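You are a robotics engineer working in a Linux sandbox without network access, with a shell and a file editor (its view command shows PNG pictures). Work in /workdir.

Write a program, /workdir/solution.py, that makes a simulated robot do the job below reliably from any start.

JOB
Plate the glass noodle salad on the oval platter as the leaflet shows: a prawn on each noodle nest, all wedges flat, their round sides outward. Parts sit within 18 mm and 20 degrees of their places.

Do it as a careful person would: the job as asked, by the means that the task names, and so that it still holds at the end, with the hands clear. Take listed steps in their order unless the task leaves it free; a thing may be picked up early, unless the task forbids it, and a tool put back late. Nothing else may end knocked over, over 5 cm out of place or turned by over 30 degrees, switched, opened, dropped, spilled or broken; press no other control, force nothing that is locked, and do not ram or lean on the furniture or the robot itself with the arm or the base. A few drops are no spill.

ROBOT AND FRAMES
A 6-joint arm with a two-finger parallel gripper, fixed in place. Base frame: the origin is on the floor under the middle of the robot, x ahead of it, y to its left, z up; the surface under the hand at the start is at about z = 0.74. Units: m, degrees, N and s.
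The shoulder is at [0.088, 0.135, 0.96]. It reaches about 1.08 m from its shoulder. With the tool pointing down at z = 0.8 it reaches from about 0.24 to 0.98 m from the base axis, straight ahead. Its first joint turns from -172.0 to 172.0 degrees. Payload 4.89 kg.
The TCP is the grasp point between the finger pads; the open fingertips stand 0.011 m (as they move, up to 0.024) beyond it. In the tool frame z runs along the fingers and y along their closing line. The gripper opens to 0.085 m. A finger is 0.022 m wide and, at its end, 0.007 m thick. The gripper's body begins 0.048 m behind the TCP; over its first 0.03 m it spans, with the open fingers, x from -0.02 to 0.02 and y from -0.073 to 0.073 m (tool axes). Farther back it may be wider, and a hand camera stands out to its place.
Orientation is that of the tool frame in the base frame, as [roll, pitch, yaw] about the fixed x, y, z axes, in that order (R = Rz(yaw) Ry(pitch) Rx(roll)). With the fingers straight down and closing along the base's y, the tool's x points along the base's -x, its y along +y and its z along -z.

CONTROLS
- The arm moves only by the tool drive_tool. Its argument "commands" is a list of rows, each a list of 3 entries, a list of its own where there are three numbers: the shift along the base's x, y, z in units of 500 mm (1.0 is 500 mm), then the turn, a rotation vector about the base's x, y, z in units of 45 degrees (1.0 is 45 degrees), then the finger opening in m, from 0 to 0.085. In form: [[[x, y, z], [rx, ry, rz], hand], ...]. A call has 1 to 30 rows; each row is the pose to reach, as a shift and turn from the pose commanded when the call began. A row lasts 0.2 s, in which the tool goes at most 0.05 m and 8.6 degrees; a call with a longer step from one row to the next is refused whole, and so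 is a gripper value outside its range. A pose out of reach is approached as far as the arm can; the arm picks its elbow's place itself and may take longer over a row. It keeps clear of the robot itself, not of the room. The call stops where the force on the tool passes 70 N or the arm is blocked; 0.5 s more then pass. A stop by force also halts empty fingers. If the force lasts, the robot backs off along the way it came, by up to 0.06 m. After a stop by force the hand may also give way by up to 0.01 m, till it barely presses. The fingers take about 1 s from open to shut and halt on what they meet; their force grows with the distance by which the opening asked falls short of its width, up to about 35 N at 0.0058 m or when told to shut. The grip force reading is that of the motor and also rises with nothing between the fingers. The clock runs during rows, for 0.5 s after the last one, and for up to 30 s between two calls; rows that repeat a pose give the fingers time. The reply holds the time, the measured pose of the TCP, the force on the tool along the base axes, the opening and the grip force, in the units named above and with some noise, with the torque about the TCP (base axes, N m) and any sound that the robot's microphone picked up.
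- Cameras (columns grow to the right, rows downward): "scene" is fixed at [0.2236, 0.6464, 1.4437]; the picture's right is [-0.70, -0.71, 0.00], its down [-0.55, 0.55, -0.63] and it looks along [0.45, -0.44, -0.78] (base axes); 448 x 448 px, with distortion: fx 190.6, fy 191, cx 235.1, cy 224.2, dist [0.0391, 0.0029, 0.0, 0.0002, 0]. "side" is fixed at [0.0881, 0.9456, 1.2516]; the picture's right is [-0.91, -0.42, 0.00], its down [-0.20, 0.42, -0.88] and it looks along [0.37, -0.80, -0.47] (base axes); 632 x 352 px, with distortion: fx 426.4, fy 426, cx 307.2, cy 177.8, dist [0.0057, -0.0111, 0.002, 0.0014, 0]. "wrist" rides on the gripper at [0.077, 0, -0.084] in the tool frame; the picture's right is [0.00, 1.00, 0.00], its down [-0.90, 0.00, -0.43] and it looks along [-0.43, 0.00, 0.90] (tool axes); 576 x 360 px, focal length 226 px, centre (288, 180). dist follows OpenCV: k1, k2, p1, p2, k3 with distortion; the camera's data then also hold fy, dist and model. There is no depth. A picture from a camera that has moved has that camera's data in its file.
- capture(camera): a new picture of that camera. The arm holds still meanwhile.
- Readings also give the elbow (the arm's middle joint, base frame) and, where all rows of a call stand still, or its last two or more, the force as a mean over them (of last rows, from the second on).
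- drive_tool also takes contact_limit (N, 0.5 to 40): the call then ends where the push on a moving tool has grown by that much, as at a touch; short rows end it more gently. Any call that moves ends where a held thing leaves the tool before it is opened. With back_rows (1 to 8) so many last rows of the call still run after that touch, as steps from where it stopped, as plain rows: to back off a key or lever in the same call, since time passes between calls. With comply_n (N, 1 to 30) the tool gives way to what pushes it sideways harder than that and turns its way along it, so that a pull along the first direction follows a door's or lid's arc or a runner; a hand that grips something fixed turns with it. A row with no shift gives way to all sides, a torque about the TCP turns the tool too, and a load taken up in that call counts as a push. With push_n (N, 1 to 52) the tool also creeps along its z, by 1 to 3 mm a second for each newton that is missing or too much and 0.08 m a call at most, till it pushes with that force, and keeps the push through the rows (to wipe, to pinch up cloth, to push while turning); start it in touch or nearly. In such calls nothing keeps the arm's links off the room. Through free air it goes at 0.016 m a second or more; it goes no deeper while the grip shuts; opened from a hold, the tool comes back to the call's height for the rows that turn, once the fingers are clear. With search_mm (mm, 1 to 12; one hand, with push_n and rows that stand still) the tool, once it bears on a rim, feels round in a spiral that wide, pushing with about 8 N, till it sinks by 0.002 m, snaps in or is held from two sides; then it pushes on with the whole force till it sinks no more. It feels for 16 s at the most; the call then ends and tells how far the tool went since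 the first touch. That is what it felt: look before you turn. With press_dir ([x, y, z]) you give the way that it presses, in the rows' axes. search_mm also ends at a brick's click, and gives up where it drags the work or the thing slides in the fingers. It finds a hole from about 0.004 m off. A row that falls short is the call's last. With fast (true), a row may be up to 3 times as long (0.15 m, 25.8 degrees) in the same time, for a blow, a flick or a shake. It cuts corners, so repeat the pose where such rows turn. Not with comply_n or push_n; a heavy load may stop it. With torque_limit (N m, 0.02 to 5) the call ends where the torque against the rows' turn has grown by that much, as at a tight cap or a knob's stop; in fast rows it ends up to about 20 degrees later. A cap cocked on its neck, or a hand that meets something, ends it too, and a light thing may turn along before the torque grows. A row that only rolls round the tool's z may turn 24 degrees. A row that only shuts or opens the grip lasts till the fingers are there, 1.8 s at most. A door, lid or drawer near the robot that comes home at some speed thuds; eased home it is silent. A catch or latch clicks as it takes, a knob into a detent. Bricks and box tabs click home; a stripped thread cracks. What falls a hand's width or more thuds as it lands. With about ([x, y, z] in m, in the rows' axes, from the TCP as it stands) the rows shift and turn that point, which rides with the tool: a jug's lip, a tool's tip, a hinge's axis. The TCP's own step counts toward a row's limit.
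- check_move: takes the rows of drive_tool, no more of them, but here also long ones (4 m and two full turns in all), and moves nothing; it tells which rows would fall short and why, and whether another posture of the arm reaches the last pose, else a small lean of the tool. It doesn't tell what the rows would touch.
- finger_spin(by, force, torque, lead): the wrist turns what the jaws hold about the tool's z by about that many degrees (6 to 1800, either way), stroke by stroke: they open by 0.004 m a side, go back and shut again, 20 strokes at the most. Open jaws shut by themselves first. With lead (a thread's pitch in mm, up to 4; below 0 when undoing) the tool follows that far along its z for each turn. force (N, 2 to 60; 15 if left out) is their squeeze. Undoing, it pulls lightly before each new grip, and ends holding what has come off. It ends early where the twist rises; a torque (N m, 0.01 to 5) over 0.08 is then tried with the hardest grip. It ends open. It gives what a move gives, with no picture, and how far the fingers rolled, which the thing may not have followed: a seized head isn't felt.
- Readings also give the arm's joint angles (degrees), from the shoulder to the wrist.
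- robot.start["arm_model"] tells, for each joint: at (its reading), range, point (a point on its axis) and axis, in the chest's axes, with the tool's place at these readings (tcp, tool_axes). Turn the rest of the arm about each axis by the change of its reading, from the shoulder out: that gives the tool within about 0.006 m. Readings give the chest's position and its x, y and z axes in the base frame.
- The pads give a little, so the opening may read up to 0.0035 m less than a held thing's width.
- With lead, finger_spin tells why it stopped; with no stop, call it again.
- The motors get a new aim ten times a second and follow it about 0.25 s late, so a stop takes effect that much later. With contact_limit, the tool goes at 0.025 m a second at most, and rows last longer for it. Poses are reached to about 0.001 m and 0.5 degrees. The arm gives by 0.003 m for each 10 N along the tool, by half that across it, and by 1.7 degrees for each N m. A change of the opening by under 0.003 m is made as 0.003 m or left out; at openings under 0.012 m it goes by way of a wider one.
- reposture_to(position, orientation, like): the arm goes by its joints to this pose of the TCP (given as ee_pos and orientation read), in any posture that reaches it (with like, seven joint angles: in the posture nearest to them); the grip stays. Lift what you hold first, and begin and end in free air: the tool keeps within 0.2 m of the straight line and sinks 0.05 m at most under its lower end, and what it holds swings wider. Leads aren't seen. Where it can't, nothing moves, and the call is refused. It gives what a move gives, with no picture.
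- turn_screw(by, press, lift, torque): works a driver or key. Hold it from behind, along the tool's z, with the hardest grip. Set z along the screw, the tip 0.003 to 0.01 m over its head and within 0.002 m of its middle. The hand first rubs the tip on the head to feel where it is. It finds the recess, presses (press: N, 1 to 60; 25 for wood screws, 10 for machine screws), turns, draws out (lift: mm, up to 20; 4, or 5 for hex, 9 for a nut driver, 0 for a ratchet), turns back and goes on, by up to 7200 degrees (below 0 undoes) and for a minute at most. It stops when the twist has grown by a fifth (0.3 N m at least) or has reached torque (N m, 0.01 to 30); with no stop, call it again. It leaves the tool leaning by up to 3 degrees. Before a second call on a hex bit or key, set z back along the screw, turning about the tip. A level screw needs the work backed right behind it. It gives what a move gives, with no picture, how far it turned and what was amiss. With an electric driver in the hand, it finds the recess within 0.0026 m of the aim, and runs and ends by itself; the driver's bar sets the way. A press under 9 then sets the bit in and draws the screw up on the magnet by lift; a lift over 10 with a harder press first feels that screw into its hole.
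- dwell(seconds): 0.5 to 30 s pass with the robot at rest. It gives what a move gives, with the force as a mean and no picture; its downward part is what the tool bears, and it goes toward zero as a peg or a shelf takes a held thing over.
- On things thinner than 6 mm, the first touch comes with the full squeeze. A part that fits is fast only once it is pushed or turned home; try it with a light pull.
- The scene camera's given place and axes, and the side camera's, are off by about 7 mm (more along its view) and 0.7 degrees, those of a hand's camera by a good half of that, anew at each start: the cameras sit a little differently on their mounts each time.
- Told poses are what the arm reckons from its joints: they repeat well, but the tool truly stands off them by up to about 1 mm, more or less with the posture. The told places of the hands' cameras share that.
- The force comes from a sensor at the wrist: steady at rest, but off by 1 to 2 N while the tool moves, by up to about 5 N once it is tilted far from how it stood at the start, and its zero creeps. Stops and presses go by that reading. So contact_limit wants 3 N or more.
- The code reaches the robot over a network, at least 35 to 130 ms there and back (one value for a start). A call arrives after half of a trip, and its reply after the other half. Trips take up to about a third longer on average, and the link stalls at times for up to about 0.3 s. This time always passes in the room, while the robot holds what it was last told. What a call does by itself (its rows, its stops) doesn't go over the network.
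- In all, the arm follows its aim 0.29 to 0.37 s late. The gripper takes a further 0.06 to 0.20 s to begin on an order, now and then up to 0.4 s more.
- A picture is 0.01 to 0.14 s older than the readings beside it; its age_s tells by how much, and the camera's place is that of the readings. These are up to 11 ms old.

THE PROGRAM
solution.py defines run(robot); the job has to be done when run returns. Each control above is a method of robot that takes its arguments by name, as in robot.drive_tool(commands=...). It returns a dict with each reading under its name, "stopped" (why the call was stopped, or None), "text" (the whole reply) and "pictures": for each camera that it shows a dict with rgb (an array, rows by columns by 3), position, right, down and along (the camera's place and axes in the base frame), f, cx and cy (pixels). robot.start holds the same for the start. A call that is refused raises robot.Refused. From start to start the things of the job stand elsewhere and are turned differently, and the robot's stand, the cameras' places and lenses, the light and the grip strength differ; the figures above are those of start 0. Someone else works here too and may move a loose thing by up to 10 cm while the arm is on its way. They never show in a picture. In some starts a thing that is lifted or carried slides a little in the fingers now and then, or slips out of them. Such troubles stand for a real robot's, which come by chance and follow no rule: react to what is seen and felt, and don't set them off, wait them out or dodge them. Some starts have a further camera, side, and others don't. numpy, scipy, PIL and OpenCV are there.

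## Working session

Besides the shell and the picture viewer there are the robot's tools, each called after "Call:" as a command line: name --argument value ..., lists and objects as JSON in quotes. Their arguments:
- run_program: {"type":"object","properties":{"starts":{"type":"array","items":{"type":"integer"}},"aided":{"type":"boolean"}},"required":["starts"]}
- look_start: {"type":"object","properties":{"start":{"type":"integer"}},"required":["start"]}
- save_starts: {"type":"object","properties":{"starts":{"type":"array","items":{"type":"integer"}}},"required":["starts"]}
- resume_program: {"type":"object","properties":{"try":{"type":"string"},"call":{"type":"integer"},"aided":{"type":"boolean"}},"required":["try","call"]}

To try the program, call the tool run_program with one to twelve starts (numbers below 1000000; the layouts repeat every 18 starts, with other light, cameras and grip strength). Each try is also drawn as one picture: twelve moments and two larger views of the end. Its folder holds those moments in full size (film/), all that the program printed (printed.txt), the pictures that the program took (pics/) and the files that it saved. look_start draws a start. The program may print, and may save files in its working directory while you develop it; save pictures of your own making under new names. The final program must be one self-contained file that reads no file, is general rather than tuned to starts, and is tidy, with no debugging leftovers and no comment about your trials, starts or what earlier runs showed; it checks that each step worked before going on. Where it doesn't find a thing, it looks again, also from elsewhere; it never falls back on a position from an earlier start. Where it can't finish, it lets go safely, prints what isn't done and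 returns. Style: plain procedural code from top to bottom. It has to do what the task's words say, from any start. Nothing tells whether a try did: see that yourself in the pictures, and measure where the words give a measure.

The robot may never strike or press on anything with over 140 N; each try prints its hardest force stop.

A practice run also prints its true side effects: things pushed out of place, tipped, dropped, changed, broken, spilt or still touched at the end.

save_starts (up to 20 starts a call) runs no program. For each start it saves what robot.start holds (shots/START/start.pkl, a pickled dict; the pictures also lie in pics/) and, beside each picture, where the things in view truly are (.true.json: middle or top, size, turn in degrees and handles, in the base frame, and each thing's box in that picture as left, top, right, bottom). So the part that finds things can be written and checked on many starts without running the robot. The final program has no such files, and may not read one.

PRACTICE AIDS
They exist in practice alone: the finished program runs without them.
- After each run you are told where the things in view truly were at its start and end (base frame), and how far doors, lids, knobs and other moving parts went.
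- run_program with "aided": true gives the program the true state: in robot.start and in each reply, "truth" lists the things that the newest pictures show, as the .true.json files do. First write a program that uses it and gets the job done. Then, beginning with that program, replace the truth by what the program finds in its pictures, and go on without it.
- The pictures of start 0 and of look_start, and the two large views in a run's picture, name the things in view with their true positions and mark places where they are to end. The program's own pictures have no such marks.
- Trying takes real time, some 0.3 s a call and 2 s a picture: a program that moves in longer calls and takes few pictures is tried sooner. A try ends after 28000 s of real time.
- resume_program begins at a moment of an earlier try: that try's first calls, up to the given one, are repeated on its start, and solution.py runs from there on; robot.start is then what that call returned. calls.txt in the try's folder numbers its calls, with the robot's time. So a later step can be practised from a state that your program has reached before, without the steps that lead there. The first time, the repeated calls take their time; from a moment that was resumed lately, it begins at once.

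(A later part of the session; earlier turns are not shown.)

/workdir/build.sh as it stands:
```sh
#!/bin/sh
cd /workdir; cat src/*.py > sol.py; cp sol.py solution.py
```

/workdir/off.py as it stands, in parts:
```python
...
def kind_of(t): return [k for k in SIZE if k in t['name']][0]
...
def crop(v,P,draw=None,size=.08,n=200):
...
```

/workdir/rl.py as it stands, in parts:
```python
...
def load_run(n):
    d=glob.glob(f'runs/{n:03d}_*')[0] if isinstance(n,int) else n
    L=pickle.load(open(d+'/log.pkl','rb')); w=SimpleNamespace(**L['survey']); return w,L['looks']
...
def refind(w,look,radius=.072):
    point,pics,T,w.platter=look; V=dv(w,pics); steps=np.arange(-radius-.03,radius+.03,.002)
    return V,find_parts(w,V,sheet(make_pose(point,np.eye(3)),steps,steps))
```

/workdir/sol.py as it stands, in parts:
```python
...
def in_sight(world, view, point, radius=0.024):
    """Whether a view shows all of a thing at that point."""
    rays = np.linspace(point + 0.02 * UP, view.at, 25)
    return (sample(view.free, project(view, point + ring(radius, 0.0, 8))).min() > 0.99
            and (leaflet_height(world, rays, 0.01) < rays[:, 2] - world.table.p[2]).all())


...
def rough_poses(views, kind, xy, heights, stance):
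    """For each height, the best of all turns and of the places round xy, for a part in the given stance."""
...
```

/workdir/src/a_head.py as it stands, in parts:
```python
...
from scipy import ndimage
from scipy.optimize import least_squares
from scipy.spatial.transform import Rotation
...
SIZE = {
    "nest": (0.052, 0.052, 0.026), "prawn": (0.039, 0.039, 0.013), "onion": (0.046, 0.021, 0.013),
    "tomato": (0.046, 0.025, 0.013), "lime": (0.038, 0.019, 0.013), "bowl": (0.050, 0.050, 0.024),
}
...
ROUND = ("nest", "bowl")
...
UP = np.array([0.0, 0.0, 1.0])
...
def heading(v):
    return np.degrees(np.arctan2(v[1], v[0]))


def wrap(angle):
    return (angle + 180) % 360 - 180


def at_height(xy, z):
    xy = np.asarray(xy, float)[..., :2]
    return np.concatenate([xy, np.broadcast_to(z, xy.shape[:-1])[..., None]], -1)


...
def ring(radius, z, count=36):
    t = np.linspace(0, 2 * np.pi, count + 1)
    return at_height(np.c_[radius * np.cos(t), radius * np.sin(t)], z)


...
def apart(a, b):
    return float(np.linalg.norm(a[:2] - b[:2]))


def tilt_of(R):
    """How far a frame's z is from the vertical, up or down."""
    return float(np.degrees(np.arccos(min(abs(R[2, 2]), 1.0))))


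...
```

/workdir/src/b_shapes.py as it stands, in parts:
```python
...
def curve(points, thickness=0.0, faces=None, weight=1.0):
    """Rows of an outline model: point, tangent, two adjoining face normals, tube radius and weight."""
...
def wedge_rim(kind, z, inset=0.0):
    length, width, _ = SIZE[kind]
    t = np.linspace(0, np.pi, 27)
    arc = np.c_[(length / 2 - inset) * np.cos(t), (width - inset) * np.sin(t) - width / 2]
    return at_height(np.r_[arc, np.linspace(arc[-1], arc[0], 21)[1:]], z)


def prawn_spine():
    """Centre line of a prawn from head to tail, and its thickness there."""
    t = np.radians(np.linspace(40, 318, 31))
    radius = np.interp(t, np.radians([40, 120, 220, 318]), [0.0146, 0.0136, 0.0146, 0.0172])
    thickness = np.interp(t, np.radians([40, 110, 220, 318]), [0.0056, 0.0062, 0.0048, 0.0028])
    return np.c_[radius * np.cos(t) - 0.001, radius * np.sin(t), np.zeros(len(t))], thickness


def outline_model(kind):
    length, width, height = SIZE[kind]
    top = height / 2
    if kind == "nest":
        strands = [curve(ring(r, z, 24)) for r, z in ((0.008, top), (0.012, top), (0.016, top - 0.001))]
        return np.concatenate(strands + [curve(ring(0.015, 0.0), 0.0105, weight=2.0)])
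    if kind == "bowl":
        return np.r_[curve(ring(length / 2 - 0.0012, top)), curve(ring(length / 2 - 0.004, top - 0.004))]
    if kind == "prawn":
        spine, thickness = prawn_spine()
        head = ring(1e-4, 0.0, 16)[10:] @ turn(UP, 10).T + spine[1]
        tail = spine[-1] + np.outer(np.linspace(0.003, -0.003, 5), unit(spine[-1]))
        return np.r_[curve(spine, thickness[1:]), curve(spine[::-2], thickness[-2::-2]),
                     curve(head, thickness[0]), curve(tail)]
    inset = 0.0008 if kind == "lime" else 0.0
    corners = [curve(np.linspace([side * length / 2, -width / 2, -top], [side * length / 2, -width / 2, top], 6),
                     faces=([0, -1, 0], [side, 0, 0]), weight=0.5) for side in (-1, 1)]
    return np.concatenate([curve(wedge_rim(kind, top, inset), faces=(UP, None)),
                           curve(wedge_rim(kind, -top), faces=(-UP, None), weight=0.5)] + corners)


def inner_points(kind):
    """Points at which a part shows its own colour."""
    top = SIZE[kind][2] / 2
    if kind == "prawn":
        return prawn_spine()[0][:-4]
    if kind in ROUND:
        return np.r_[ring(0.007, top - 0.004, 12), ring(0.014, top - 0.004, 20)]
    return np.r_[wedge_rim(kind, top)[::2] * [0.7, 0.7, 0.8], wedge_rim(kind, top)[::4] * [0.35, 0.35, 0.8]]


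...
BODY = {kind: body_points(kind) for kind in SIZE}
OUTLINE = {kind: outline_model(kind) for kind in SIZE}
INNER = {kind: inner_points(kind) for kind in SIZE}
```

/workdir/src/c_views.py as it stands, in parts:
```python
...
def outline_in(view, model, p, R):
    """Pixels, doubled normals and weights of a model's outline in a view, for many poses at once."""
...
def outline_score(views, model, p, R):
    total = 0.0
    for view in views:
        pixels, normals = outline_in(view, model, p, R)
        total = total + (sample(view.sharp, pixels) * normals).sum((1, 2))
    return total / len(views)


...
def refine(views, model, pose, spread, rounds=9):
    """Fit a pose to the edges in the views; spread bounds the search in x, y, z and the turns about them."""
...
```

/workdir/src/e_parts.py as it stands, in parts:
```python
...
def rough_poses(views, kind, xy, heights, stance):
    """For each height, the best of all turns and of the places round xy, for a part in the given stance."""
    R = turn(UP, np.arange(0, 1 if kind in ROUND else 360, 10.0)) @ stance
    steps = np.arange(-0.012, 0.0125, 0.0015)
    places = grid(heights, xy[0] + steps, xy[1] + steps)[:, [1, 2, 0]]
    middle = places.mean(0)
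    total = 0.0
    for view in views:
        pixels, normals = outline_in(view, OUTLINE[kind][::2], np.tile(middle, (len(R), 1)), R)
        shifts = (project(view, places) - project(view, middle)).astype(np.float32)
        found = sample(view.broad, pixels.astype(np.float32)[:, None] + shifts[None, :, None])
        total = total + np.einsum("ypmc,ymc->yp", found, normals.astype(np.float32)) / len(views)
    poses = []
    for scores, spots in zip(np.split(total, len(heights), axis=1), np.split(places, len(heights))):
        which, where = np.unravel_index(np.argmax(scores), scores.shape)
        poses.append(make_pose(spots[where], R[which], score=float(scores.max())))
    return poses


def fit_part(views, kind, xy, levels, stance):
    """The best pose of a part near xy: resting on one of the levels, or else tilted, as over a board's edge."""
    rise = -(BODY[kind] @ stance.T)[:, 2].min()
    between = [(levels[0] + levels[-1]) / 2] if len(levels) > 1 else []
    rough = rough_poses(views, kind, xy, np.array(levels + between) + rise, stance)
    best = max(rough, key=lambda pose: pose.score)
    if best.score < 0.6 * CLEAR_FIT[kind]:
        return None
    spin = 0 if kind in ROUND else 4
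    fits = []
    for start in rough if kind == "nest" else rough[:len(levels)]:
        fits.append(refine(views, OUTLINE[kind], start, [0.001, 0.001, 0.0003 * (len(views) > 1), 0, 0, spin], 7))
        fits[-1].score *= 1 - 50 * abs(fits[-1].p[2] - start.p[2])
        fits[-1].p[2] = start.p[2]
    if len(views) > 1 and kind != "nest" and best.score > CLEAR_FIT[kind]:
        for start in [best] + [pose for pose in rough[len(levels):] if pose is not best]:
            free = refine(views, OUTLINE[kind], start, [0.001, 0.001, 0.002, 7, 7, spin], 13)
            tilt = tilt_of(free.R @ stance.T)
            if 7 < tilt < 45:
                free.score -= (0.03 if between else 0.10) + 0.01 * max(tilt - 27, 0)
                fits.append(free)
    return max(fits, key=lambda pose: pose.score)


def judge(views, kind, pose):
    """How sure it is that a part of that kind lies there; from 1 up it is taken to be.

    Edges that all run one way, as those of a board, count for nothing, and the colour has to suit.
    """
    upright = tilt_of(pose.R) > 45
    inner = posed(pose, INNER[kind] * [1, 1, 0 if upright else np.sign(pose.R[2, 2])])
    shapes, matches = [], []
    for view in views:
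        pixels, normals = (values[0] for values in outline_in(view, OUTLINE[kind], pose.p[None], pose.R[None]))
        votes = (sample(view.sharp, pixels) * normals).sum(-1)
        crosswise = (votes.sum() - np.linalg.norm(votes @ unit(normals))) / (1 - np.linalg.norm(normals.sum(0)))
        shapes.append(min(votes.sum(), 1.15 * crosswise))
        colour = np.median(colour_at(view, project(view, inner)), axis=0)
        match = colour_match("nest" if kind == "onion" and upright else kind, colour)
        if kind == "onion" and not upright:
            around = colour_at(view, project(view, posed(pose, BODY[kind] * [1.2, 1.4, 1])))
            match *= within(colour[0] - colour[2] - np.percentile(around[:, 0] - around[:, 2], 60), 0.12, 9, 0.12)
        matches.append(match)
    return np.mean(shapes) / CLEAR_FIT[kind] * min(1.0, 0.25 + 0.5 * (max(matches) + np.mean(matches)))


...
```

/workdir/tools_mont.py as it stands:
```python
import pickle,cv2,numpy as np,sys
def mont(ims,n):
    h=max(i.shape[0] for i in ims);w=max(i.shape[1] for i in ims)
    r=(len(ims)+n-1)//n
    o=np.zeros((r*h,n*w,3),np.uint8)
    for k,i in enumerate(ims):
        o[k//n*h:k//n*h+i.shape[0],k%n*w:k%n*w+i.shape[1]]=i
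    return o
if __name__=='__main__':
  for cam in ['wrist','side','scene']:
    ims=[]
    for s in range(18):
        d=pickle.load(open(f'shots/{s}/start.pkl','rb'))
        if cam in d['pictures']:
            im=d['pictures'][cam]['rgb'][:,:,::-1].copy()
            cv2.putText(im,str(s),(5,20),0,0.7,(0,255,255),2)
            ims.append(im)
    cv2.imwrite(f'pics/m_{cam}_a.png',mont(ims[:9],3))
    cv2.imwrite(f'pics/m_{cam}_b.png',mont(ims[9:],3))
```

```bash
cd /workdir && cat off.py rl.py t9.py t15.py t16.py; ls runs runs/008*; wc runs/008*/printed.txt
```

```text
import pickle,numpy as np,cv2,time,sys
import sol
from sol import *
from tools_mont import mont
CAL=pickle.load(open('data/cal.pkl','rb'))
def kind_of(t): return [k for k in SIZE if k in t['name']][0]
def load(s):
    D=pickle.load(open(f'data/d{s}.pkl','rb')); T=D['truth']; c=CAL[s]
    plat=make_pose([c[0],c[1],.746],turn(UP,np.degrees(c[2])))
    V=[make_view(r['pictures']['wrist'],c[3:9]) for r in D['survey']]
    px=project(V[1],posed(plat,oval(1.09)+[0,0,.005])); w=sample(V[1].picture['rgb'],px)
    white=np.median(log_colour(w[(w.min(1)>60)&(px[:,1]<200)]),0)
    for v in V: develop(v,white)
    C=[(t,[develop(make_view(r['pictures']['wrist'],c[3:9]),white) for r in ps]) for t,ps in D['close']]
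    return D,plat,V,C,white
def crop(v,P,draw=None,size=.08,n=200):
    uv=project(v,P); d=(P-v.at)@v.axes[2]; w=size*226/d; k=n/w
    M=np.array([[k,0,n/2-k*uv[0]],[0,k,n/2-k*uv[1]]])
    im=cv2.warpAffine(v.picture['rgb'],M,(n,n),flags=cv2.INTER_CUBIC)[...,::-1].copy()
    if draw is not None:
        px,nn=outline_in(v,draw[0],draw[1].p[None],draw[1].R[None])
        for q,m in zip(px[0],nn[0]):
            if np.abs(m).sum()>0: cv2.circle(im,tuple(np.round(M@np.r_[q,1]).astype(int)),1,(255,255,0),-1)
    return im
def seen(v,P):
    return sample(v.free,project(v,P+ring(.022,0,8))).min()>.5 and (P-v.at)@v.axes[2]>.05
from off import *
import glob
def load_run(n):
    d=glob.glob(f'runs/{n:03d}_*')[0] if isinstance(n,int) else n
    L=pickle.load(open(d+'/log.pkl','rb')); w=SimpleNamespace(**L['survey']); return w,L['looks']
def dv(w,pics): return [develop(make_view(p,w.mount),w.white) for p in pics]
def refind(w,look,radius=.072):
    point,pics,T,w.platter=look; V=dv(w,pics); steps=np.arange(-radius-.03,radius+.03,.002)
    return V,find_parts(w,V,sheet(make_pose(point,np.eye(3)),steps,steps))
from off import *
rng=np.random.default_rng(0); E={}; ims=[]; t0=time.time()
for s in range(18):
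    D,plat,V,C,white=load(s)
    for t,vs in C:
        k=kind_of(t); P=np.array(t['centre'])
        if not all(seen(v,P) for v in vs) or (s==6 and k=='nest'): continue
        h=SIZE[k][2]/2
        r=rough_pose(vs,k,P[:2]+rng.uniform(-.006,.006,2),.74+h+np.array([0,.005,.01]),np.eye(3))
        f=refine(vs,OUTLINE[k],r,[.001,.001,.002,6,6,4*(k not in ROUND)],14)
        tilt=np.degrees(np.arccos(f.R[2,2])); dy=wrap(heading(f.R[:,0])-t['yaw'])*(k not in ROUND)
        e=(f.p-P)*1e3; loc=f.R.T@e
        E.setdefault(k,[]).append([*loc,dy,tilt-t['tilt'],r.score,f.score])
        if t['tilt'] or np.abs(e).max()>2.5 or abs(dy)>4 or tilt>7:
            print(s,k,e.round(1),round(dy,1),'tilt',t['tilt'],round(tilt),round(r.score,2),round(f.score,2))
        if len(E[k])<5: ims+=[crop(v,P,(OUTLINE[k],f)) for v in vs]
for k,e in E.items(): e=np.array(e); print(k,len(e),'mean',e.mean(0).round(2),'sd',e.std(0).round(2),'min',e[:,5:].min(0).round(2))
print(time.time()-t0)
cv2.imwrite('pics/a.png',mont(ims,8))
from rl import *
import cProfile,pstats
w,L=load_run(8); ims=[]
pr=cProfile.Profile(); pr.enable()
for i in (71,73):
    V,F=refind(w,L[i])
    for f in F:
        if f.kind=='onion' and f.sure>1:
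            ims+=[crop(v,f.p,(OUTLINE[f.kind],f),.07,200) for v in V]
            r=rough_poses(V,'onion',f.p,np.array([w.platter.p[2]+.0065]),np.eye(3))[0]
            print(i,tilt_of(f.R),f.p,f.sure,r.score,[round(refine(V,OUTLINE['onion'],r,[.001,.001,z,0,0,4],n).score,2) for z,n in ((.0003,7),(.0003,14),(.001,14))])
pr.disable(); pstats.Stats(pr).sort_stats('cumtime').print_stats(14)
cv2.imwrite('pics/a.png',mont(ims,8))
from off import *
acc=[]; S=[]
for s in range(18):
    D,plat,V,C,white=load(s)
    for t,vs in C:
        P=np.array(t['centre'])
        if kind_of(t)!='prawn' or t['tilt'] or not all(seen(v,P) for v in vs): continue
        P[2]=t['foot_top_z'][0]+.0065
        f=refine(vs,OUTLINE['prawn'],make_pose(P,turn(UP,t['yaw'])),[.002,.002,0,0,0,0],12)
        S.append((f,[v.picture for v in vs],CAL[s][3:9],white))
        g=np.arange(-.025,.025,.0001); acc.append(sample(vs[0].picture['rgb'],project(vs[0],sheet(f,g,g))).astype(float))
pickle.dump(S,open('data/prawns.pkl','wb'))
im=np.mean(acc,0).astype(np.uint8)[...,::-1].transpose(1,0,2)[::-1].copy(); im2=im.copy()
eye=SimpleNamespace(at=np.array([0,0,5.]),axes=np.array([[1,0,0],[0,-1,0],[0,0,-1.]]),focal=np.array([5e4,5e4]),centre=np.array([250,250]),dist=None)
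for q in outline_in(eye,OUTLINE['prawn'],np.zeros((1,3)),np.eye(3)[None])[0][0]: cv2.circle(im2,tuple(q.round().astype(int)),2,(255,255,0),-1)
for k in range(0,500,50): cv2.line(im,(k,0),(k,500),(200,200,200)); cv2.line(im,(0,k),(500,k),(200,200,200))
cv2.imwrite('pics/a.png',np.hstack([im,im2]))
runs:
002_start0
003_start0
004_start0
005_start0
005_start13
005_start2
005_start5
006_start0
006_start1
006_start2
006_start3
006_start4
006_start5
006_start6
006_start7
006_start8
007_start10
007_start11
007_start12
007_start13
007_start14
007_start15
007_start16
007_start17
007_start9
008_start3

runs/008_start3:
calls.txt
film
film.png
log.pkl
pics
printed.txt
solution.py
  389  6642 36846 runs/008_start3/printed.txt
```

```bash
cd /workdir && grep -v '^. look' runs/008*/printed.txt | cut -c1-220 | head -150
```

```text
. short stopped in row 15: the force on the tool changed by as much as was asked; the commanded pose now lies on the row's line, as far along as the tool got time: 38.5
ee_pos: [0.4592, 0.0274, 0.7697]
orientation: [180.0, 0.1, -176.7]
force: [-1.5, 0.1, 4.5]
moment: [0.05, 0.11, -0.01]
finger_gap: 0.0
grip_force: 15.7
joint angles: [-15.7, 15.8, 0.0, 140.0, 155.9, 90.0, -19.0]
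elbow: [0.1729, -0.024, 1.369]
joints allow a turn about the tool's z of: [19
. touch [0.4592, 0.0274, 0.7697] [-1.5, 0.1, 4.5] stopped in row 15: the force on the tool changed by as much as was asked; the commanded pose now lies on the row's line, as far along as the tool got
. calibrated [0.459, 0.0271, 0.7456] 164.5165 [0.6857, -0.6905, -4.0877, -1.231, 7.4504, 4.2419] 826
. stock nest[507, -193, 763] y0 t0 s1.66 err[0, 2, 0],-0,t0 | nest[613, -200, 763] y0 t0 s1.60 err[0, 2, 0],0,t0 | bowl[564, -410, 752] y0 t0 s1.52 | nest[392, -180, 763] y0 t0 s1.47 err[2, 0, 0],0,t0 | tomato[604, 444, 
. table [-0.1243, -0.1733, 0.625, -0.604, 0.8049] boards ['[0.189, 0.308]', '[0.306, 0.2309]'] leaflet [0.7132, 0.0431, 0.7396]
. step ('nest', -0.058, 0.0, 0) 1 66.6
. plan nest cost 1.7 width 0.0520 entry 0.0650 snug False lean 0 rel [-0.0, 0.0, 0.0126] goal [0.4031, 0.0426, 0.7591] 
. down 0.0003 None [0.272, -0.0948, 0.28] [-0.2, -0.2, 0.3]
. grip 0.052 0.0524 [0.0, 0.1, 0.1]
. grip 0.051 0.0516 [0.9, 0.5, 0.3]
. grip 0.0501 0.0508 [4.0, 3.9, 4.1]
. platter [0.0815, 0.6624, 0.0] 0.0331 83
. placed None [-0.2, -0.6, 0.0] 3.8
. step ('nest', 0.0, 0.0, 0) 1 138.1
. plan nest cost 1.8 width 0.0518 entry 0.0648 snug False lean 0 rel [-0.0, -0.0, 0.0127] goal [0.459, 0.0271, 0.7591] 
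. down 0.0002 None [0.1676, -0.1249, 0.2457] [0.1, -0.6, 0.1]
. grip 0.0518 0.0524 [0.0, 0.1, 0.0]
. grip 0.0508 0.0512 [0.1, 0.0, 0.0]
. grip 0.0498 0.0508 [18.3, 0.8, 0.9]
. short stopped in row 1: the held thing left the tool; the commanded pose is now the measured one time: 167.8
ee_pos: [0.5063, -0.1947, 0.7836]
orientation: [-179.9, 0.0, -164.7]
force: [0.6, 0.0, -0.5]
moment: [0.0, 0.08, -0.01]
finger_gap: 0.0508
grip_force: 1.0
joint angles: [-39.5, 21.5, 0.0, 125.8, 147.4, 90.0, -54.8]
elbow: [0.1848, -0.0941, 1.355]
joints allow a turn about the tool's z of
The nest did not come up.
. step ('nest', 0.0, 0.0, 0) 2 176.8
. plan nest cost 1.7 width 0.0520 entry 0.0650 snug False lean 0 rel [0.0, 0.0, 0.0126] goal [0.459, 0.0271, 0.7591] 
. down -0.0 None [0.6882, -0.4218, -0.02] [0.0, -0.2, 1.0]
. grip 0.052 0.0524 [0.0, 0.0, 0.0]
. grip 0.051 0.0516 [0.5, 0.8, 0.4]
. grip 0.0501 0.0512 [0.9, 2.3, 1.6]
. grip 0.0496 0.0512 [2.8, 2.5, 2.5]
. platter [-0.3855, 0.0193, 0.0] 0.0761 78
. placed None [0.6, -0.1, 0.2] 2.8
. step ('nest', 0.058, 0.0, 0) 1 226.1
. plan nest cost 1.7 width 0.0520 entry 0.0650 snug False lean 0 rel [0.0, 0.0, 0.0126] goal [0.5149, 0.0116, 0.7591] 
. down -0.0001 None [-0.1787, 0.3283, -0.12] [0.3, -0.1, 0.5]
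. grip 0.052 0.0524 [0.7, 0.1, 0.1]
. grip 0.051 0.0516 [0.3, 0.3, 0.5]
. grip 0.0501 0.0508 [3.2, 3.2, 3.5]
. platter [-0.5858, -0.4857, 0.0] 0.0709 56
. placed None [0.8, -0.3, -0.2] 3.4
. step ('prawn', 0.058, 0.0, 80) 1 266.3
. plan prawn cost 2.1 width 0.0397 entry 0.0527 snug False lean 0 rel [-0.0012, 0.0002, 0.0186] goal [0.5143, 0.013, 0.7786] 
. down 0.0002 None [0.1213, -0.0854, 0.1798] [0.0, -0.1, 0.0]
. grip 0.0397 0.0404 [0.0, 0.1, 0.0]
. grip 0.0388 0.0392 [0.1, 0.1, 0.1]
. grip 0.038 0.0388 [0.3, 0.4, 0.8]
. grip 0.0373 0.0376 [0.1, 2.5, 1.9]
. grip 0.0369 0.038 [1.0, 1.1, 1.0]
. grip 0.0364 0.0372 [0.7, 0.1, 2.3]
. grip 0.0359 0.0372 [2.0, 2.0, 1.6]
. grip 0.0357 0.0372 [0.1, 1.9, 2.2]
. grip 0.0353 0.0369 [3.4, 4.3, 3.8]
. platter [0.2499, -0.5631, 0.0] 0.0289 85
. placed None [0.0, 0.0, -0.4] 3.5
. step ('prawn', 0.0, 0.0, 40) 1 341.1
. plan prawn cost 2.1 width 0.0397 entry 0.0527 snug False lean 0 rel [-0.0012, 0.0002, 0.0186] goal [0.4588, 0.0277, 0.7786] 
. down 0.0005 None [-0.7754, 0.1353, 0.4798] [0.8, 0.4, 0.5]
. grip 0.0397 0.04 [0.1, 0.0, 0.0]
. grip 0.0388 0.0392 [0.0, 0.1, 0.0]
. grip 0.038 0.0384 [0.1, 0.9, 0.8]
. grip 0.0373 0.0384 [1.4, 1.3, 0.9]
. grip 0.0369 0.038 [3.3, 2.0, 2.0]
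. platter [0.1499, -0.1911, 0.0] 0.1122 77
. placed None [0.3, 0.6, 0.0] 1.9
. step ('prawn', -0.058, 0.0, 0) 1 393.9
. plan prawn cost 2.1 width 0.0397 entry 0.0527 snug False lean 0 rel [-0.0012, 0.0002, 0.0186] goal [0.404, 0.0425, 0.7786] 
. down 0.0007 None [0.0265, -0.1694, 0.6798] [0.1, -0.1, 0.2]
. grip 0.0397 0.0404 [0.2, 0.1, 0.0]
. grip 0.0389 0.0392 [0.0, 0.0, 0.1]
. grip 0.038 0.0388 [0.9, 0.5, 1.1]
. grip 0.0374 0.038 [0.8, 17.0, 0.7]
. platter [0.1234, 0.6594, 0.0] 0.0264 72
. placed None [-0.3, 0.0, 0.2] 0.9
. step ('prawn', -0.058, 0.0, 0) 2 443.4
. plan prawn cost 2.1 width 0.0397 entry 0.0527 snug False lean 0 rel [-0.0012, 0.0002, 0.0186] goal [0.404, 0.0425, 0.7786] 
. down -0.0003 None [0.0538, -0.0633, -0.3202] [0.2, -0.3, -0.2]
. grip 0.0397 0.0404 [0.0, 0.1, 0.0]
. grip 0.0388 0.0392 [0.1, 0.1, 0.0]
. grip 0.038 0.0384 [0.7, 0.8, 0.0]
. grip 0.0373 0.038 [1.1, 1.2, 0.9]
. grip 0.0368 0.038 [1.4, 1.7, 1.6]
. grip 0.0364 0.0376 [2.0, 1.7, 2.2]
. grip 0.0362 0.0376 [1.9, 1.7, 1.6]
. grip 0.0359 0.0372 [3.3, 3.6, 4.1]
. platter [0.0882, 0.6682, 0.0] 0.0002 71
. placed None [0.2, 0.2, 0.7] 3.8
. step ('onion', -0.078, 0.056, 0) 1 504.2
. plan onion cost 1.3 width 0.0210 entry 0.0340 snug False lean 0 rel [0.0005, -0.0001, 0.0198] goal [0.3988, 0.1019, 0.7526] 
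. down -0.0004 None [0.6299, 0.1963, -0.364] [0.2, 0.3, 0.7]
. grip 0.021 0.0208 [0.1, 0.1, 0.1]
. grip 0.02 0.0204 [1.9, 0.8, 1.0]
. grip 0.0193 0.0204 [1.2, 1.9, 2.3]
. grip 0.0188 0.02 [3.6, 2.9, 3.0]
. platter [0.4555, 0.9595, 0.0] 0.0786 70
. placed None [0.4, -0.1, 0.2] 2.8
. step ('onion', -0.026, 0.06, 0) 1 554.7
. plan onion cost 1.3 width 0.0210 entry 0.0340 snug False lean 0 rel [0.0005, -0.0001, 0.0198] goal [0.45, 0.0918, 0.7526] 
. down 0.0005 None [-0.1552, 0.0173, 0.536] [0.5, -0.1, -0.1]
. grip 0.021 0.0212 [0.0, 0.0, 0.1]
. grip 0.02 0.0204 [1.2, 1.1, 1.0]
. grip 0.0193 0.0204 [7.3, 0.2, 2.1]
. short stopped in row 1: the held thing left the tool; the commanded pose is now the measured one time: 587.9
ee_pos: [0.467, 0.3887, 0.7858]
orientation: [-179.8, 0.1, 11.5]
force: [0.2, -0.4, -0.5]
moment: [0.06, 0.02, -0.01]
finger_gap: 0.0204
grip_force: 2.8
joint angles: [29.8, 28.3, 0.0, 113.1, 141.4, 89.8, -161.7]
elbow: [0.232, 0.1059, 1.3339]
joints allow a turn about the tool's z of: [
The onion did not come up.
. step ('onion', -0.026, 0.06, 0) 2 596.6
. plan onion cost 3.1 width 0.0210 entry 0.0340 snug False lean 12 rel [0.0055, -0.0001, 0.0215] goal [0.45, 0.0918, 0.7526] 
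. down 0.0004 None [-0.1694, 0.1921, 0.3683] [0.1, -1.2, -0.6]
. grip 0.021 0.0208 [0.1, 0.1, 0.1]
. grip 0.02 0.0204 [1.0, 1.5, 1.2]
. grip 0.0193 0.0204 [1.8, 1.6, 1.8]
. grip 0.0188 0.0204 [2.8, 2.5, 2.5]
. platter [0.7496, 0.6282, 0.0] 0.0564 68
. placed None [-0.6, 0.7, 0.1] 2.9
. step ('onion', 0.026, 0.06, 0) 1 648.0
. plan onion cost 1.3 width 0.0210 entry 0.0340 snug False lean 0 rel [0.0005, -0.0001, 0.0198] goal [0.5001, 0.078, 0.7526] 
. down -0.0005 None [-0.4696, -0.0355, -0.464] [0.6, 0.1, -0.2]
. grip 0.021 0.0212 [0.0, 0.0, 0.1]
. grip 0.02 0.0208 [0.8, 0.2, 0.2]
. grip 0.019 0.02 [3.2, 3.5, 2.7]
. platter [0.1193, 0.0307, 0.0] 0.0463 61
. placed None [0.9, 0.4, -0.5] 2.5
. step ('onion', 0.078, 0.056, 0) 1 693.9
. plan onion cost 1.3 width 0.0210 entry 0.0340 snug False lean 0 rel [0.0005, -0.0001, 0.0198] goal [0.5491, 0.0602, 0.7526] 
. down -0.0001 None [0.0608, -0.3524, -0.064] [0.4, 0.0, 0.0]
. grip 0.021 0.0212 [0.1, 0.0, 0.1]
. grip 0.02 0.0208 [1.4, 1.2, 0.7]
```

```bash
cd /workdir && grep -v '^. look' runs/008*/printed.txt | grep -v -E '^(ee_pos|orient|force:|moment|joint|elbow|\. platter)' | cut -c1-130 | tail -n +118 | grep -v '^. down' | head -140
```

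```text
. grip 0.021 0.0212 [0.1, 0.0, 0.1]
. grip 0.02 0.0208 [1.4, 1.2, 0.7]
. grip 0.0193 0.0204 [17.4, 2.5, 2.5]
. short stopped in row 1: the held thing left the tool; the commanded pose is now the measured one time: 721.6
finger_gap: 0.0204
grip_force: 2.5
The onion did not come up.
. step ('onion', 0.078, 0.056, 0) 2 729.9
. plan onion cost 3.1 width 0.0210 entry 0.0340 snug False lean 12 rel [0.0055, -0.0001, 0.0215] goal [0.5491, 0.0602, 0.7526] 
. grip 0.021 0.0208 [0.1, 0.4, 0.7]
. grip 0.0201 0.0204 [1.6, 1.2, 1.5]
. grip 0.0194 0.0204 [1.9, 1.7, 1.2]
. grip 0.0189 0.02 [3.9, 2.7, 2.5]
. placed None [0.0, -0.3, 0.3] 2.9
. step ('tomato', -0.078, -0.056, 180) 1 776.2
. plan tomato cost 2.8 width 0.0250 entry 0.0380 snug False lean 0 rel [0.0005, -0.0001, 0.0252] goal [0.3689, -0.0061, 0.7526] 
. grip 0.0248 0.0248 [0.1, 0.0, 0.0]
. grip 0.0244 0.0248 [0.0, 0.0, 0.1]
. grip 0.024 0.0244 [0.7, 0.6, 0.7]
. grip 0.0238 0.024 [0.8, 1.3, 1.3]
. placed None [0.7, -0.2, 0.3] 0.9
. step ('tomato', -0.026, -0.06, 180) 1 823.6
. plan tomato cost 1.3 width 0.0250 entry 0.0380 snug False lean 0 rel [0.0005, -0.0001, 0.0197] goal [0.4179, -0.0238, 0.7526] 
. grip 0.0248 0.0252 [0.1, 0.2, 0.0]
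. grip 0.0244 0.0244 [1.2, 1.3, 0.8]
. placed None [0.4, 0.0, -0.4] 0.6
. step ('tomato', 0.026, -0.06, 180) 1 863.0
. plan tomato cost 1.3 width 0.0250 entry 0.0380 snug False lean 0 rel [0.0005, -0.0001, 0.0197] goal [0.4681, -0.0377, 0.7526] 
. grip 0.0248 0.0248 [0.0, 0.0, 0.1]
. grip 0.0244 0.0248 [0.1, 0.0, 0.1]
. grip 0.0241 0.0244 [1.0, 1.4, 0.7]
. placed None [0.6, 0.2, 0.0] 0.9
. step ('prawn', 0.0, 0.0, 40) 2 911.1
. plan prawn cost 2.1 width 0.0397 entry 0.0527 snug False lean 0 rel [-0.0012, 0.0002, 0.0186] goal [0.4588, 0.0277, 0.7786] 
. grip 0.0397 0.0404 [0.1, 0.0, 0.1]
. grip 0.0389 0.0392 [0.2, 0.1, 0.1]
. grip 0.038 0.0388 [0.6, 0.9, 0.9]
. grip 0.0374 0.038 [1.9, 1.1, 1.2]
. grip 0.037 0.038 [1.0, 1.5, 1.2]
. grip 0.0366 0.038 [2.3, 2.2, 2.1]
. placed None [1.2, 0.0, 0.2] 2.6
Looking for another prawn.
. stock nest[404, 42, 759] y0 t0 s1.73 err[-1, 0, 0],0,t0 | nest[459, 28, 759] y0 t0 s1.36 err[-1, 1, 0],-0,t0 | nest[514, 13, 759
. step ('prawn', 0.0, 0.0, 40) 3 998.0
The prawn is no longer where it was.
. step ('onion', 0.026, 0.06, 0) 2 1041.5
. plan onion cost 1.3 width 0.0210 entry 0.0340 snug False lean 0 rel [0.0005, -0.0001, 0.0198] goal [0.5001, 0.078, 0.7526] 
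. grip 0.021 0.0208 [0.1, 0.0, 0.0]
. grip 0.02 0.0204 [1.1, 0.8, 1.0]
. grip 0.0192 0.02 [3.1, 2.6, 2.4]
. placed None [1.1, 0.4, 0.3] 2.4
. step ('tomato', 0.026, -0.06, 180) 2 1091.8
. plan tomato cost 1.3 width 0.0250 entry 0.0380 snug False lean 0 rel [0.0005, -0.0001, 0.0197] goal [0.4681, -0.0377, 0.7526] 
. grip 0.0248 0.0252 [0.0, 0.0, 0.1]
. grip 0.0244 0.0244 [0.4, 0.6, 0.0]
. grip 0.0241 0.0244 [0.0, 0.0, 0.1]
. grip 0.0238 0.024 [1.3, 1.3, 0.9]
. placed None [0.5, 0.2, -0.1] 0.6
. step ('tomato', 0.078, -0.056, 180) 1 1138.9
. plan tomato cost 1.3 width 0.0250 entry 0.0380 snug False lean 0 rel [0.0005, -0.0001, 0.0197] goal [0.5192, -0.0477, 0.7526] 
. grip 0.0248 0.0244 [0.1, 0.0, 0.4]
. grip 0.0245 0.0244 [0.1, 0.0, 0.1]
. grip 0.0241 0.0244 [0.1, 0.0, 0.1]
. grip 0.0237 0.0244 [0.7, 1.0, 1.3]
. placed None [0.8, 0.6, 0.5] 0.8
. step ('lime', 0.118, 0.022, -90) 1 1193.2
. plan lime cost 1.3 width 0.0190 entry 0.0320 snug False lean 0 rel [0.0004, -0.0, 0.0198] goal [0.5786, 0.0168, 0.7526] 
. grip 0.019 0.0196 [0.0, 0.1, 0.1]
. grip 0.018 0.0188 [0.5, 0.2, 0.1]
. grip 0.017 0.018 [2.7, 2.8, 3.0]
. placed None [1.4, 0.8, 1.1] 2.8
. step ('lime', 0.118, -0.022, -90) 1 1237.2
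. plan lime cost 1.3 width 0.0190 entry 0.0320 snug False lean 0 rel [0.0004, -0.0, 0.0198] goal [0.5669, -0.0256, 0.7526] 
. grip 0.019 0.0192 [0.1, 0.0, 0.0]
. grip 0.018 0.0188 [0.9, 1.1, 0.6]
. grip 0.0172 0.0176 [0.4, 0.1, 0.1]
. grip 0.0162 0.0168 [0.1, 0.0, 0.4]
. grip 0.0152 0.0164 [2.5, 2.8, 2.4]
. placed None [0.8, 0.1, 0.5] 2.8
. step ('bowl', -0.115, 0.0, 0) 1 1292.4
. plan bowl cost 1.3 width 0.0498 entry 0.0628 snug False lean 0 rel [-0.0, -0.0, 0.016] goal [0.3482, 0.0578, 0.7581] 
. grip 0.0498 0.0504 [0.4, 0.6, 0.3]
. grip 0.0488 0.0496 [0.4, 0.2, 0.3]
. grip 0.0478 0.0496 [22.3, 22.3, 22.2]
. placed None [1.2, 0.7, -0.3] 22.1
. step ('prawn', 0.058, 0.0, 80) 2 1391.9
The prawn is no longer where it was.
Looking for another onion.
. stock nest[404, 42, 759] y0 t0 s1.73 err[-1, 0, 0],0,t0 | nest[459, 28, 759] y0 t0 s1.36 err[-1, 1, 0],-0,t0 | nest[514, 13, 759
. step ('onion', 0.026, 0.06, 0) 3 1439.9
. plan onion cost 1.3 width 0.0210 entry 0.0340 snug False lean 0 rel [0.0005, -0.0001, 0.0198] goal [0.5001, 0.078, 0.7526] 
. grip 0.021 0.0208 [0.1, 0.2, 0.0]
. grip 0.02 0.0204 [1.1, 0.6, 0.1]
. grip 0.0191 0.0204 [0.1, 2.5, 2.3]
. grip 0.0186 0.02 [2.9, 2.6, 2.9]
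. placed None [1.2, 0.6, 0.2] 2.8
. step ('prawn', 0.058, 0.0, 80) 3 1559.4
. plan prawn cost 2.5 width 0.0396 entry 0.0526 snug False lean 0 rel [-0.0004, 0.0001, 0.0186] goal [0.5143, 0.013, 0.7786] 
. grip 0.0396 0.0392 [0.1, 0.0, 0.1]
. grip 0.0387 0.0392 [0.1, 0.1, 0.0]
. grip 0.0379 0.0384 [0.1, 0.0, 0.1]
. grip 0.0371 0.0376 [0.0, 0.9, 0.8]
. grip 0.0364 0.0369 [15.6, 3.7, 2.2]
. short stopped in row 1: the held thing left the tool; the commanded pose is now the measured one time: 1599.4
finger_gap: 0.0369
grip_force: 1.7
The prawn did not come up.
. end ('nest', -0.058, 0.0, 0) [-57.1   0.2] 0 0 1.73 1
. end ('nest', 0.0, 0.0, 0) [-0.3  0.5] 0 0 1.36 2
. end ('nest', 0.058, 0.0, 0) [57.1  1.2] 0 0 1.46 1
. end ('prawn', 0.058, 0.0, 80) [54.2  3.6] -14 0 1.14 3
. end ('prawn', 0.0, 0.0, 40) [-0.9  0.9] 5 0 1.05 3
. end ('prawn', -0.058, 0.0, 0) [-57.1   0.9] -2 0 1.12 2
. end ('onion', -0.078, 0.056, 0) [-79.7  57.9] 0 12 1.52 1
. end ('onion', -0.026, 0.06, 0) [-26.8  61.3] 1 12 1.67 2
. end ('onion', 0.026, 0.06, 0) [26.1 60.9] 0 0 1.32 3
. end ('onion', 0.078, 0.056, 0) [78.8 58.2] 0 12 1.5 2
. end ('tomato', -0.078, -0.056, 180) [-78.6 -55.4] 0 0 1.33 1
. end ('tomato', -0.026, -0.06, 180) [-25.9 -59.7] 1 0 1.18 1
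. end ('tomato', 0.026, -0.06, 180) [ 25.4 -58.6] 1 0 1.23 2
. end ('tomato', 0.078, -0.056, 180) [ 78.3 -55.8] 0 8 1.66 1
. end ('lime', 0.118, 0.022, -90) [117.7  22.1] 1 0 1.42 1
. end ('lime', 0.118, -0.022, -90) [117.6 -20.8] 0 0 1.1 1
. end ('bowl', -0.115, 0.0, 0) [-116.2    1.9] 0 0 1.34 1
. time 1665.8 real 1654
Not done: the onion at (-0.078, 0.056) on the platter.
Not done: the onion at (-0.026, 0.06) on the platter.
Not done: the onion at (0.078, 0.056) on the platter.
```

```bash
cd /workdir && cp -r src src_v008 && python3 - <<'E'
import re
p='src/b_shapes.py'; s=open(p).read()
a=s.index('def prawn_spine'); b=s.index('def inner_points')
s=s[:a]+'''def prawn_spine():
    """Centre line of a prawn from head to tail, and its half thickness there."""
    knots = np.array([(9.5, 8.5, 6.6), (-0.8, 13.6, 6.9), (-10.8, 9.5, 6.4), (-14.8, -0.8, 5.8),
                      (-10.5, -10.8, 4.6), (0.0, -15.7, 3.6), (7.0, -14.2, 3.2), (12.7, -10.2, 3.9)]) / 1000
    along = np.r_[0, np.cumsum(np.linalg.norm(np.diff(knots[:, :2], axis=0), axis=1))]
    smooth = CubicSpline(along, knots)(np.linspace(0, along[-1], 31))
    return at_height(smooth, 0.0), smooth[:, 2]


def outline_model(kind, standing=False):
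    """The edges by which a part is recognised; those on its underside count for little."""
    length, width, height = SIZE[kind]
    top = height / 2
    if kind == "nest":
        strands = [curve(ring(r, z, 24)) for r, z in ((0.008, top), (0.012, top), (0.016, top - 0.001))]
        return np.concatenate(strands + [curve(ring(0.015, 0.0), 0.0105, weight=2.0)])
    if kind == "bowl":
        return np.r_[curve(ring(length / 2 - 0.0012, top)), curve(ring(length / 2 - 0.004, top - 0.004))]
    if kind == "prawn":
        spine, thickness = prawn_spine()
        ends = [((0.0155, 0.0045), (0.009, 0.0029)), ((0.009, 0.0029), (0.0035, 0.005)), ((0.0098, -0.0072), (0.0156, -0.0132))]
        return np.concatenate([curve(spine, thickness[1:]), curve(spine[::-2], thickness[-2::-2])]
                              + [curve(at_height(np.linspace(*end, 4), 0.0), weight=2.0) for end in ends])
    inset = 0.0008 if kind == "lime" else 0.0
    minor = 1.0 if standing else 0.15
    corners = [curve(np.linspace([side * length / 2, -width / 2, -top], [side * length / 2, -width / 2, top], 6),
                     faces=([0, -1, 0], [side, 0, 0]), weight=minor) for side in (-1, 1)]
    return np.concatenate([curve(wedge_rim(kind, top, inset), faces=(UP, None)),
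                           curve(wedge_rim(kind, -top), faces=(-UP, None), weight=minor)] + corners)


'''+s[b:]
s=s.replace("OUTLINE = {kind: outline_model(kind) for kind in SIZE}","OUTLINE = {(kind, standing): outline_model(kind, standing) for kind in SIZE for standing in (False, True)}")
open(p,'w').write(s)
p='src/a_head.py'; s=open(p).read()
s=s.replace("from scipy.optimize","from scipy.interpolate import CubicSpline\nfrom scipy.optimize")
open(p,'w').write(s)
p='src/e_parts.py'; s=open(p).read()
s=s.replace("OUTLINE[kind][::2]","OUTLINE[kind, tilt_of(stance) > 45][::2]")
s=s.replace("    spin = 0 if kind in ROUND else 4\n","    model, spin = OUTLINE[kind, tilt_of(stance) > 45], 0 if kind in ROUND else 4\n")
s=s.replace("refine(views, OUTLINE[kind], start","refine(views, model, start")
s=s.replace("outline_in(view, OUTLINE[kind], pose.p[None]","outline_in(view, OUTLINE[kind, upright], pose.p[None]")
open(p,'w').write(s)
E
./build.sh; sed -i "s/OUTLINE\['prawn'\]/OUTLINE['prawn',False]/g" t16.py; export OMP_NUM_THREADS=1 OPENBLAS_NUM_THREADS=1; python3 t16.py
cat > t17.py <<'E'
# refit all looks of a run against truth
from rl import *
import sys
from multiprocessing import Pool
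def one(a):
    n,i=a
    w,L=RUN[n]; t0=time.time(); V,F=refind(w,L[i]); dt=time.time()-t0
    point,_,T,_=L[i]; out=[]
    for t in T or []:
        P=np.array(t['centre']); k=kind_of(t)
        if apart(P,point)>.072 or not all(in_sight(w,v,P) for v in V): continue
        m=[f for f in F if f.kind==k and apart(f.p,P)<.015]
        cov=k=='nest' and any('prawn' in u['name'] and apart(np.array(u['centre']),P)<.02 for u in T)
        if cov: k='nestcov'
        if k=='prawn' and P[2]>.77: k='prawnup'
        if not m: out.append((k,n,i,apart(P,point),None)); continue
        f=m[0]; out.append((k,n,i,apart(P,point),[*((f.p-P)*1e3),wrap(heading(f.R[:,0])-t['yaw'])*(f.kind not in ROUND),tilt_of(f.R)-t['tilt']+180*(f.R[2,2]<-.5),f.sure]))
    for f in F:
        if f.sure>.85 and apart(f.p,point)<.072 and f.kind not in('bowl','lime') and not any(kind_of(t)==f.kind and apart(np.array(t['centre']),f.p)<.015 for t in T or []): out.append(('false',n,i,apart(f.p,point),[f.kind,f.p.round(3),round(f.sure,2)]))
    return out,dt
RUN={n:load_run(n) for n in sys.argv[1:] for n in [int(n) if n.isdigit() else n]}
with Pool(2) as p: R=p.map(one,[(n,i) for n in RUN for i in range(len(RUN[n][1]))])
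print('time/look',np.mean([r[1] for r in R]))
E={}
for o in sum((r[0] for r in R),[]):
    k,n,i,d,e=o
    if k=='false': print(o); continue
    if e is None:
        if k!='nestcov': print('miss',k,n,i,round(d,3))
        continue
    E.setdefault(k,[]).append(e)
    if k!='nestcov' and (np.abs(e[:3]).max()>3.5 or abs(e[3])>7 or abs(e[4])>7 or e[5]<1): print(k,n,i,round(d,3),np.round(e,1))
for k,e in E.items(): e=np.array(e); print(k,len(e),'med',np.median(e,0).round(1),'sd',e.std(0).round(1),'sure pct',np.percentile(e[:,5],[0,10,50]).round(2))
E
python3 t17.py 8
```

```text
multiprocessing.pool.RemoteTraceback: 
"""
Traceback (most recent call last):
  File "/workdir/t17.py", line 10, in one
    P=np.array(t['centre']); k=kind_of(t)
                               ~~~~~~~^^^
  File "/workdir/off.py", line 6, in kind_of
    def kind_of(t): return [k for k in SIZE if k in t['name']][0]
                           ~~~~~~~~~~~~~~~~~~~~~~~~~~~~~~~~~~~^^^
IndexError: list index out of range
"""

The above exception was the direct cause of the following exception:

Traceback (most recent call last):
  File "/workdir/t17.py", line 22, in <module>
    with Pool(2) as p: R=p.map(one,[(n,i) for n in RUN for i in range(len(RUN[n][1]))])
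                         ~~~~~^^^^^^^^^^^^^^^^^^^^^^^^^^^^^^^^^^^^^^^^^^^^^^^^^^^^^^^^^
IndexError: list index out of range
```

View /workdir/pics/a.png

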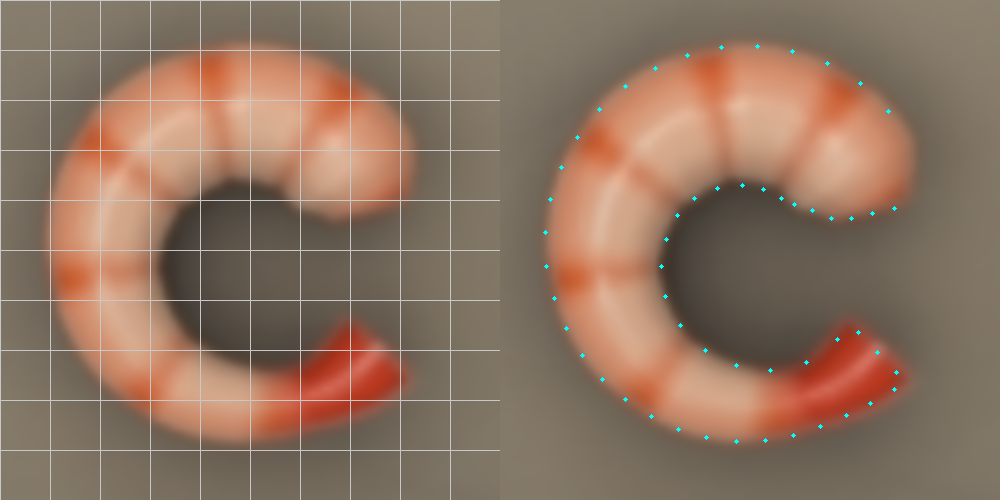

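```bash
cd /workdir && export OMP_NUM_THREADS=1 OPENBLAS_NUM_THREADS=1; sed -i "s/def kind_of(t): return \[k for k in SIZE if k in t\['name'\]\]\[0\]/def kind_of(t): return ([k for k in SIZE if k in t['name']]+['other'])[0]/" off.py; sed -i "s/        if apart(P,point)>.072 or/        if k=='other' or apart(P,point)>.072 or/" t17.py; python3 t17.py 8 | cut -c1-150 | tail -70
```

```text
time/look 2.9017126334680095
prawnup 8 37 0.002 [-0.4  0.3  0.1  1.1  9.4  1.3]
tomato 8 64 0.023 [-1.2  0.3  5.8  0.7  8.6  1.7]
tomato 8 72 0.023 [-1.4  0.4  5.3  0.5  7.7  1.6]
nest 8 med [-1.   0.3 -0.4  0.   0.   1.8] sd [0.5 0.3 0.  0.  0.  0.2] sure pct [1.36 1.43 1.79]
prawn 4 med [-0.5  1.  -0.4  1.2  0.   1.6] sd [0.3 0.1 0.  0.8 0.  0.1] sure pct [1.47 1.51 1.62]
prawnup 32 med [-0.   0.7 -0.4  0.3  0.   1.2] sd [0.4 0.4 0.1 2.3 1.6 0.1] sure pct [1.07 1.14 1.24]
nestcov 5 med [ 9.3  1.3 -0.4  0.   0.   0.8] sd [4.6 5.5 0.  0.  0.  0.1] sure pct [0.7  0.71 0.79]
onion 45 med [-0.8  1.   0.1  0.3  0.   1.4] sd [0.4 0.5 0.  0.5 0.  0.2] sure pct [1.04 1.19 1.41]
tomato 27 med [-0.5  0.6  0.1  0.8  0.   1.5] sd [1.  0.4 1.4 0.8 2.1 0.2] sure pct [1.06 1.31 1.5 ]
lime 6 med [ 0.3  0.8  0.1 -0.   0.   1.4] sd [0.5 0.4 0.  1.4 0.  0.1] sure pct [1.27 1.3  1.44]
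```

```bash
cd /workdir && export OMP_NUM_THREADS=1 OPENBLAS_NUM_THREADS=1; cat > t15.py <<'E'
from rl import *
import cProfile,pstats
w,L=load_run(8); ims=[]
pr=cProfile.Profile(); pr.enable()
for i in (37,64,72):
    V,F=refind(w,L[i])
    for f in F:
        if tilt_of(f.R)>5 and f.sure>1:
            r=rough_poses(V,f.kind,f.p,np.array([w.platter.p[2]+.0065+.026*(f.kind=='prawn')]),np.eye(3))[0]
            g=refine(V,OUTLINE[f.kind,False],r,[.001,.001,.0003,0,0,4],7)
            ims+=[crop(v,f.p,m,.07,220) for v in V for m in (None,(OUTLINE[f.kind,False],f),(OUTLINE[f.kind,False],g))]
            print(i,tilt_of(f.R),f.p,f.sure,r.score,g.score,outline_score(V,OUTLINE[f.kind,False],f.p[None],f.R[None]))
pr.disable(); pstats.Stats(pr).sort_stats('cumtime').print_stats(18)
cv2.imwrite('pics/a.png',mont(ims,6))
E
python3 t15.py | cut -c1-140
```

```text
37 14.713933273471024 [0.5500502  0.06260193 0.75478252] 1.695430173098066 0.9011111855506897 0.6396704167023193 [0.71208067]
37 9.448238365256469 [0.45761458 0.02826161 0.77910679] 1.266733396301373 0.7821006178855896 0.5243915116505271 [0.53202803]
64 8.605939539294178 [ 0.51976548 -0.04767758  0.75781147] 1.701519159887545 0.8997546434402466 0.6169934818027305 [0.72394497]
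72 7.709088274284093 [ 0.51961206 -0.04756144  0.75734499] 1.626849674385491 0.8780950307846069 0.5869529171295682 [0.70850334]
         1221085 function calls (1221067 primitive calls) in 13.546 seconds

   Ordered by: cumulative time
   List reduced from 290 to 18 due to restriction <18>

   ncalls  tottime  percall  cumtime  percall filename:lineno(function)
        3    0.000    0.000   13.322    4.441 /workdir/rl.py:7(refind)
        3    0.001    0.000   13.199    4.400 /workdir/sol.py:679(find_parts)
      144    0.006    0.000   13.067    0.091 /workdir/sol.py:663(identify)
      291    0.042    0.000   12.836    0.044 /workdir/sol.py:610(fit_part)
      364    0.007    0.000    8.997    0.025 /workdir/sol.py:297(refine)
      364    0.162    0.000    8.877    0.024 /workdir/sol.py:284(climb)
     2914    0.007    0.000    8.533    0.003 /workdir/sol.py:302(<lambda>)
     3282    0.070    0.000    8.532    0.003 /workdir/sol.py:276(outline_score)
     6022    2.531    0.000    8.370    0.001 /workdir/sol.py:262(outline_in)
      295    2.453    0.008    3.960    0.013 /workdir/sol.py:591(rough_poses)
    46196    2.409    0.000    2.409    0.000 {method 'reduce' of 'numpy.ufunc' objects}
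    13709    2.336    0.000    2.336    0.000 /workdir/sol.py:207(project)
    12733    0.347    0.000    1.663    0.000 /workdir/sol.py:49(unit)
     6852    0.273    0.000    1.466    0.000 /workdir/sol.py:217(sample)
    26445    0.016    0.000    1.283    0.000 {method 'sum' of 'numpy.ndarray' objects}
     6879    0.794    0.000    0.794    0.000 {remap}
```

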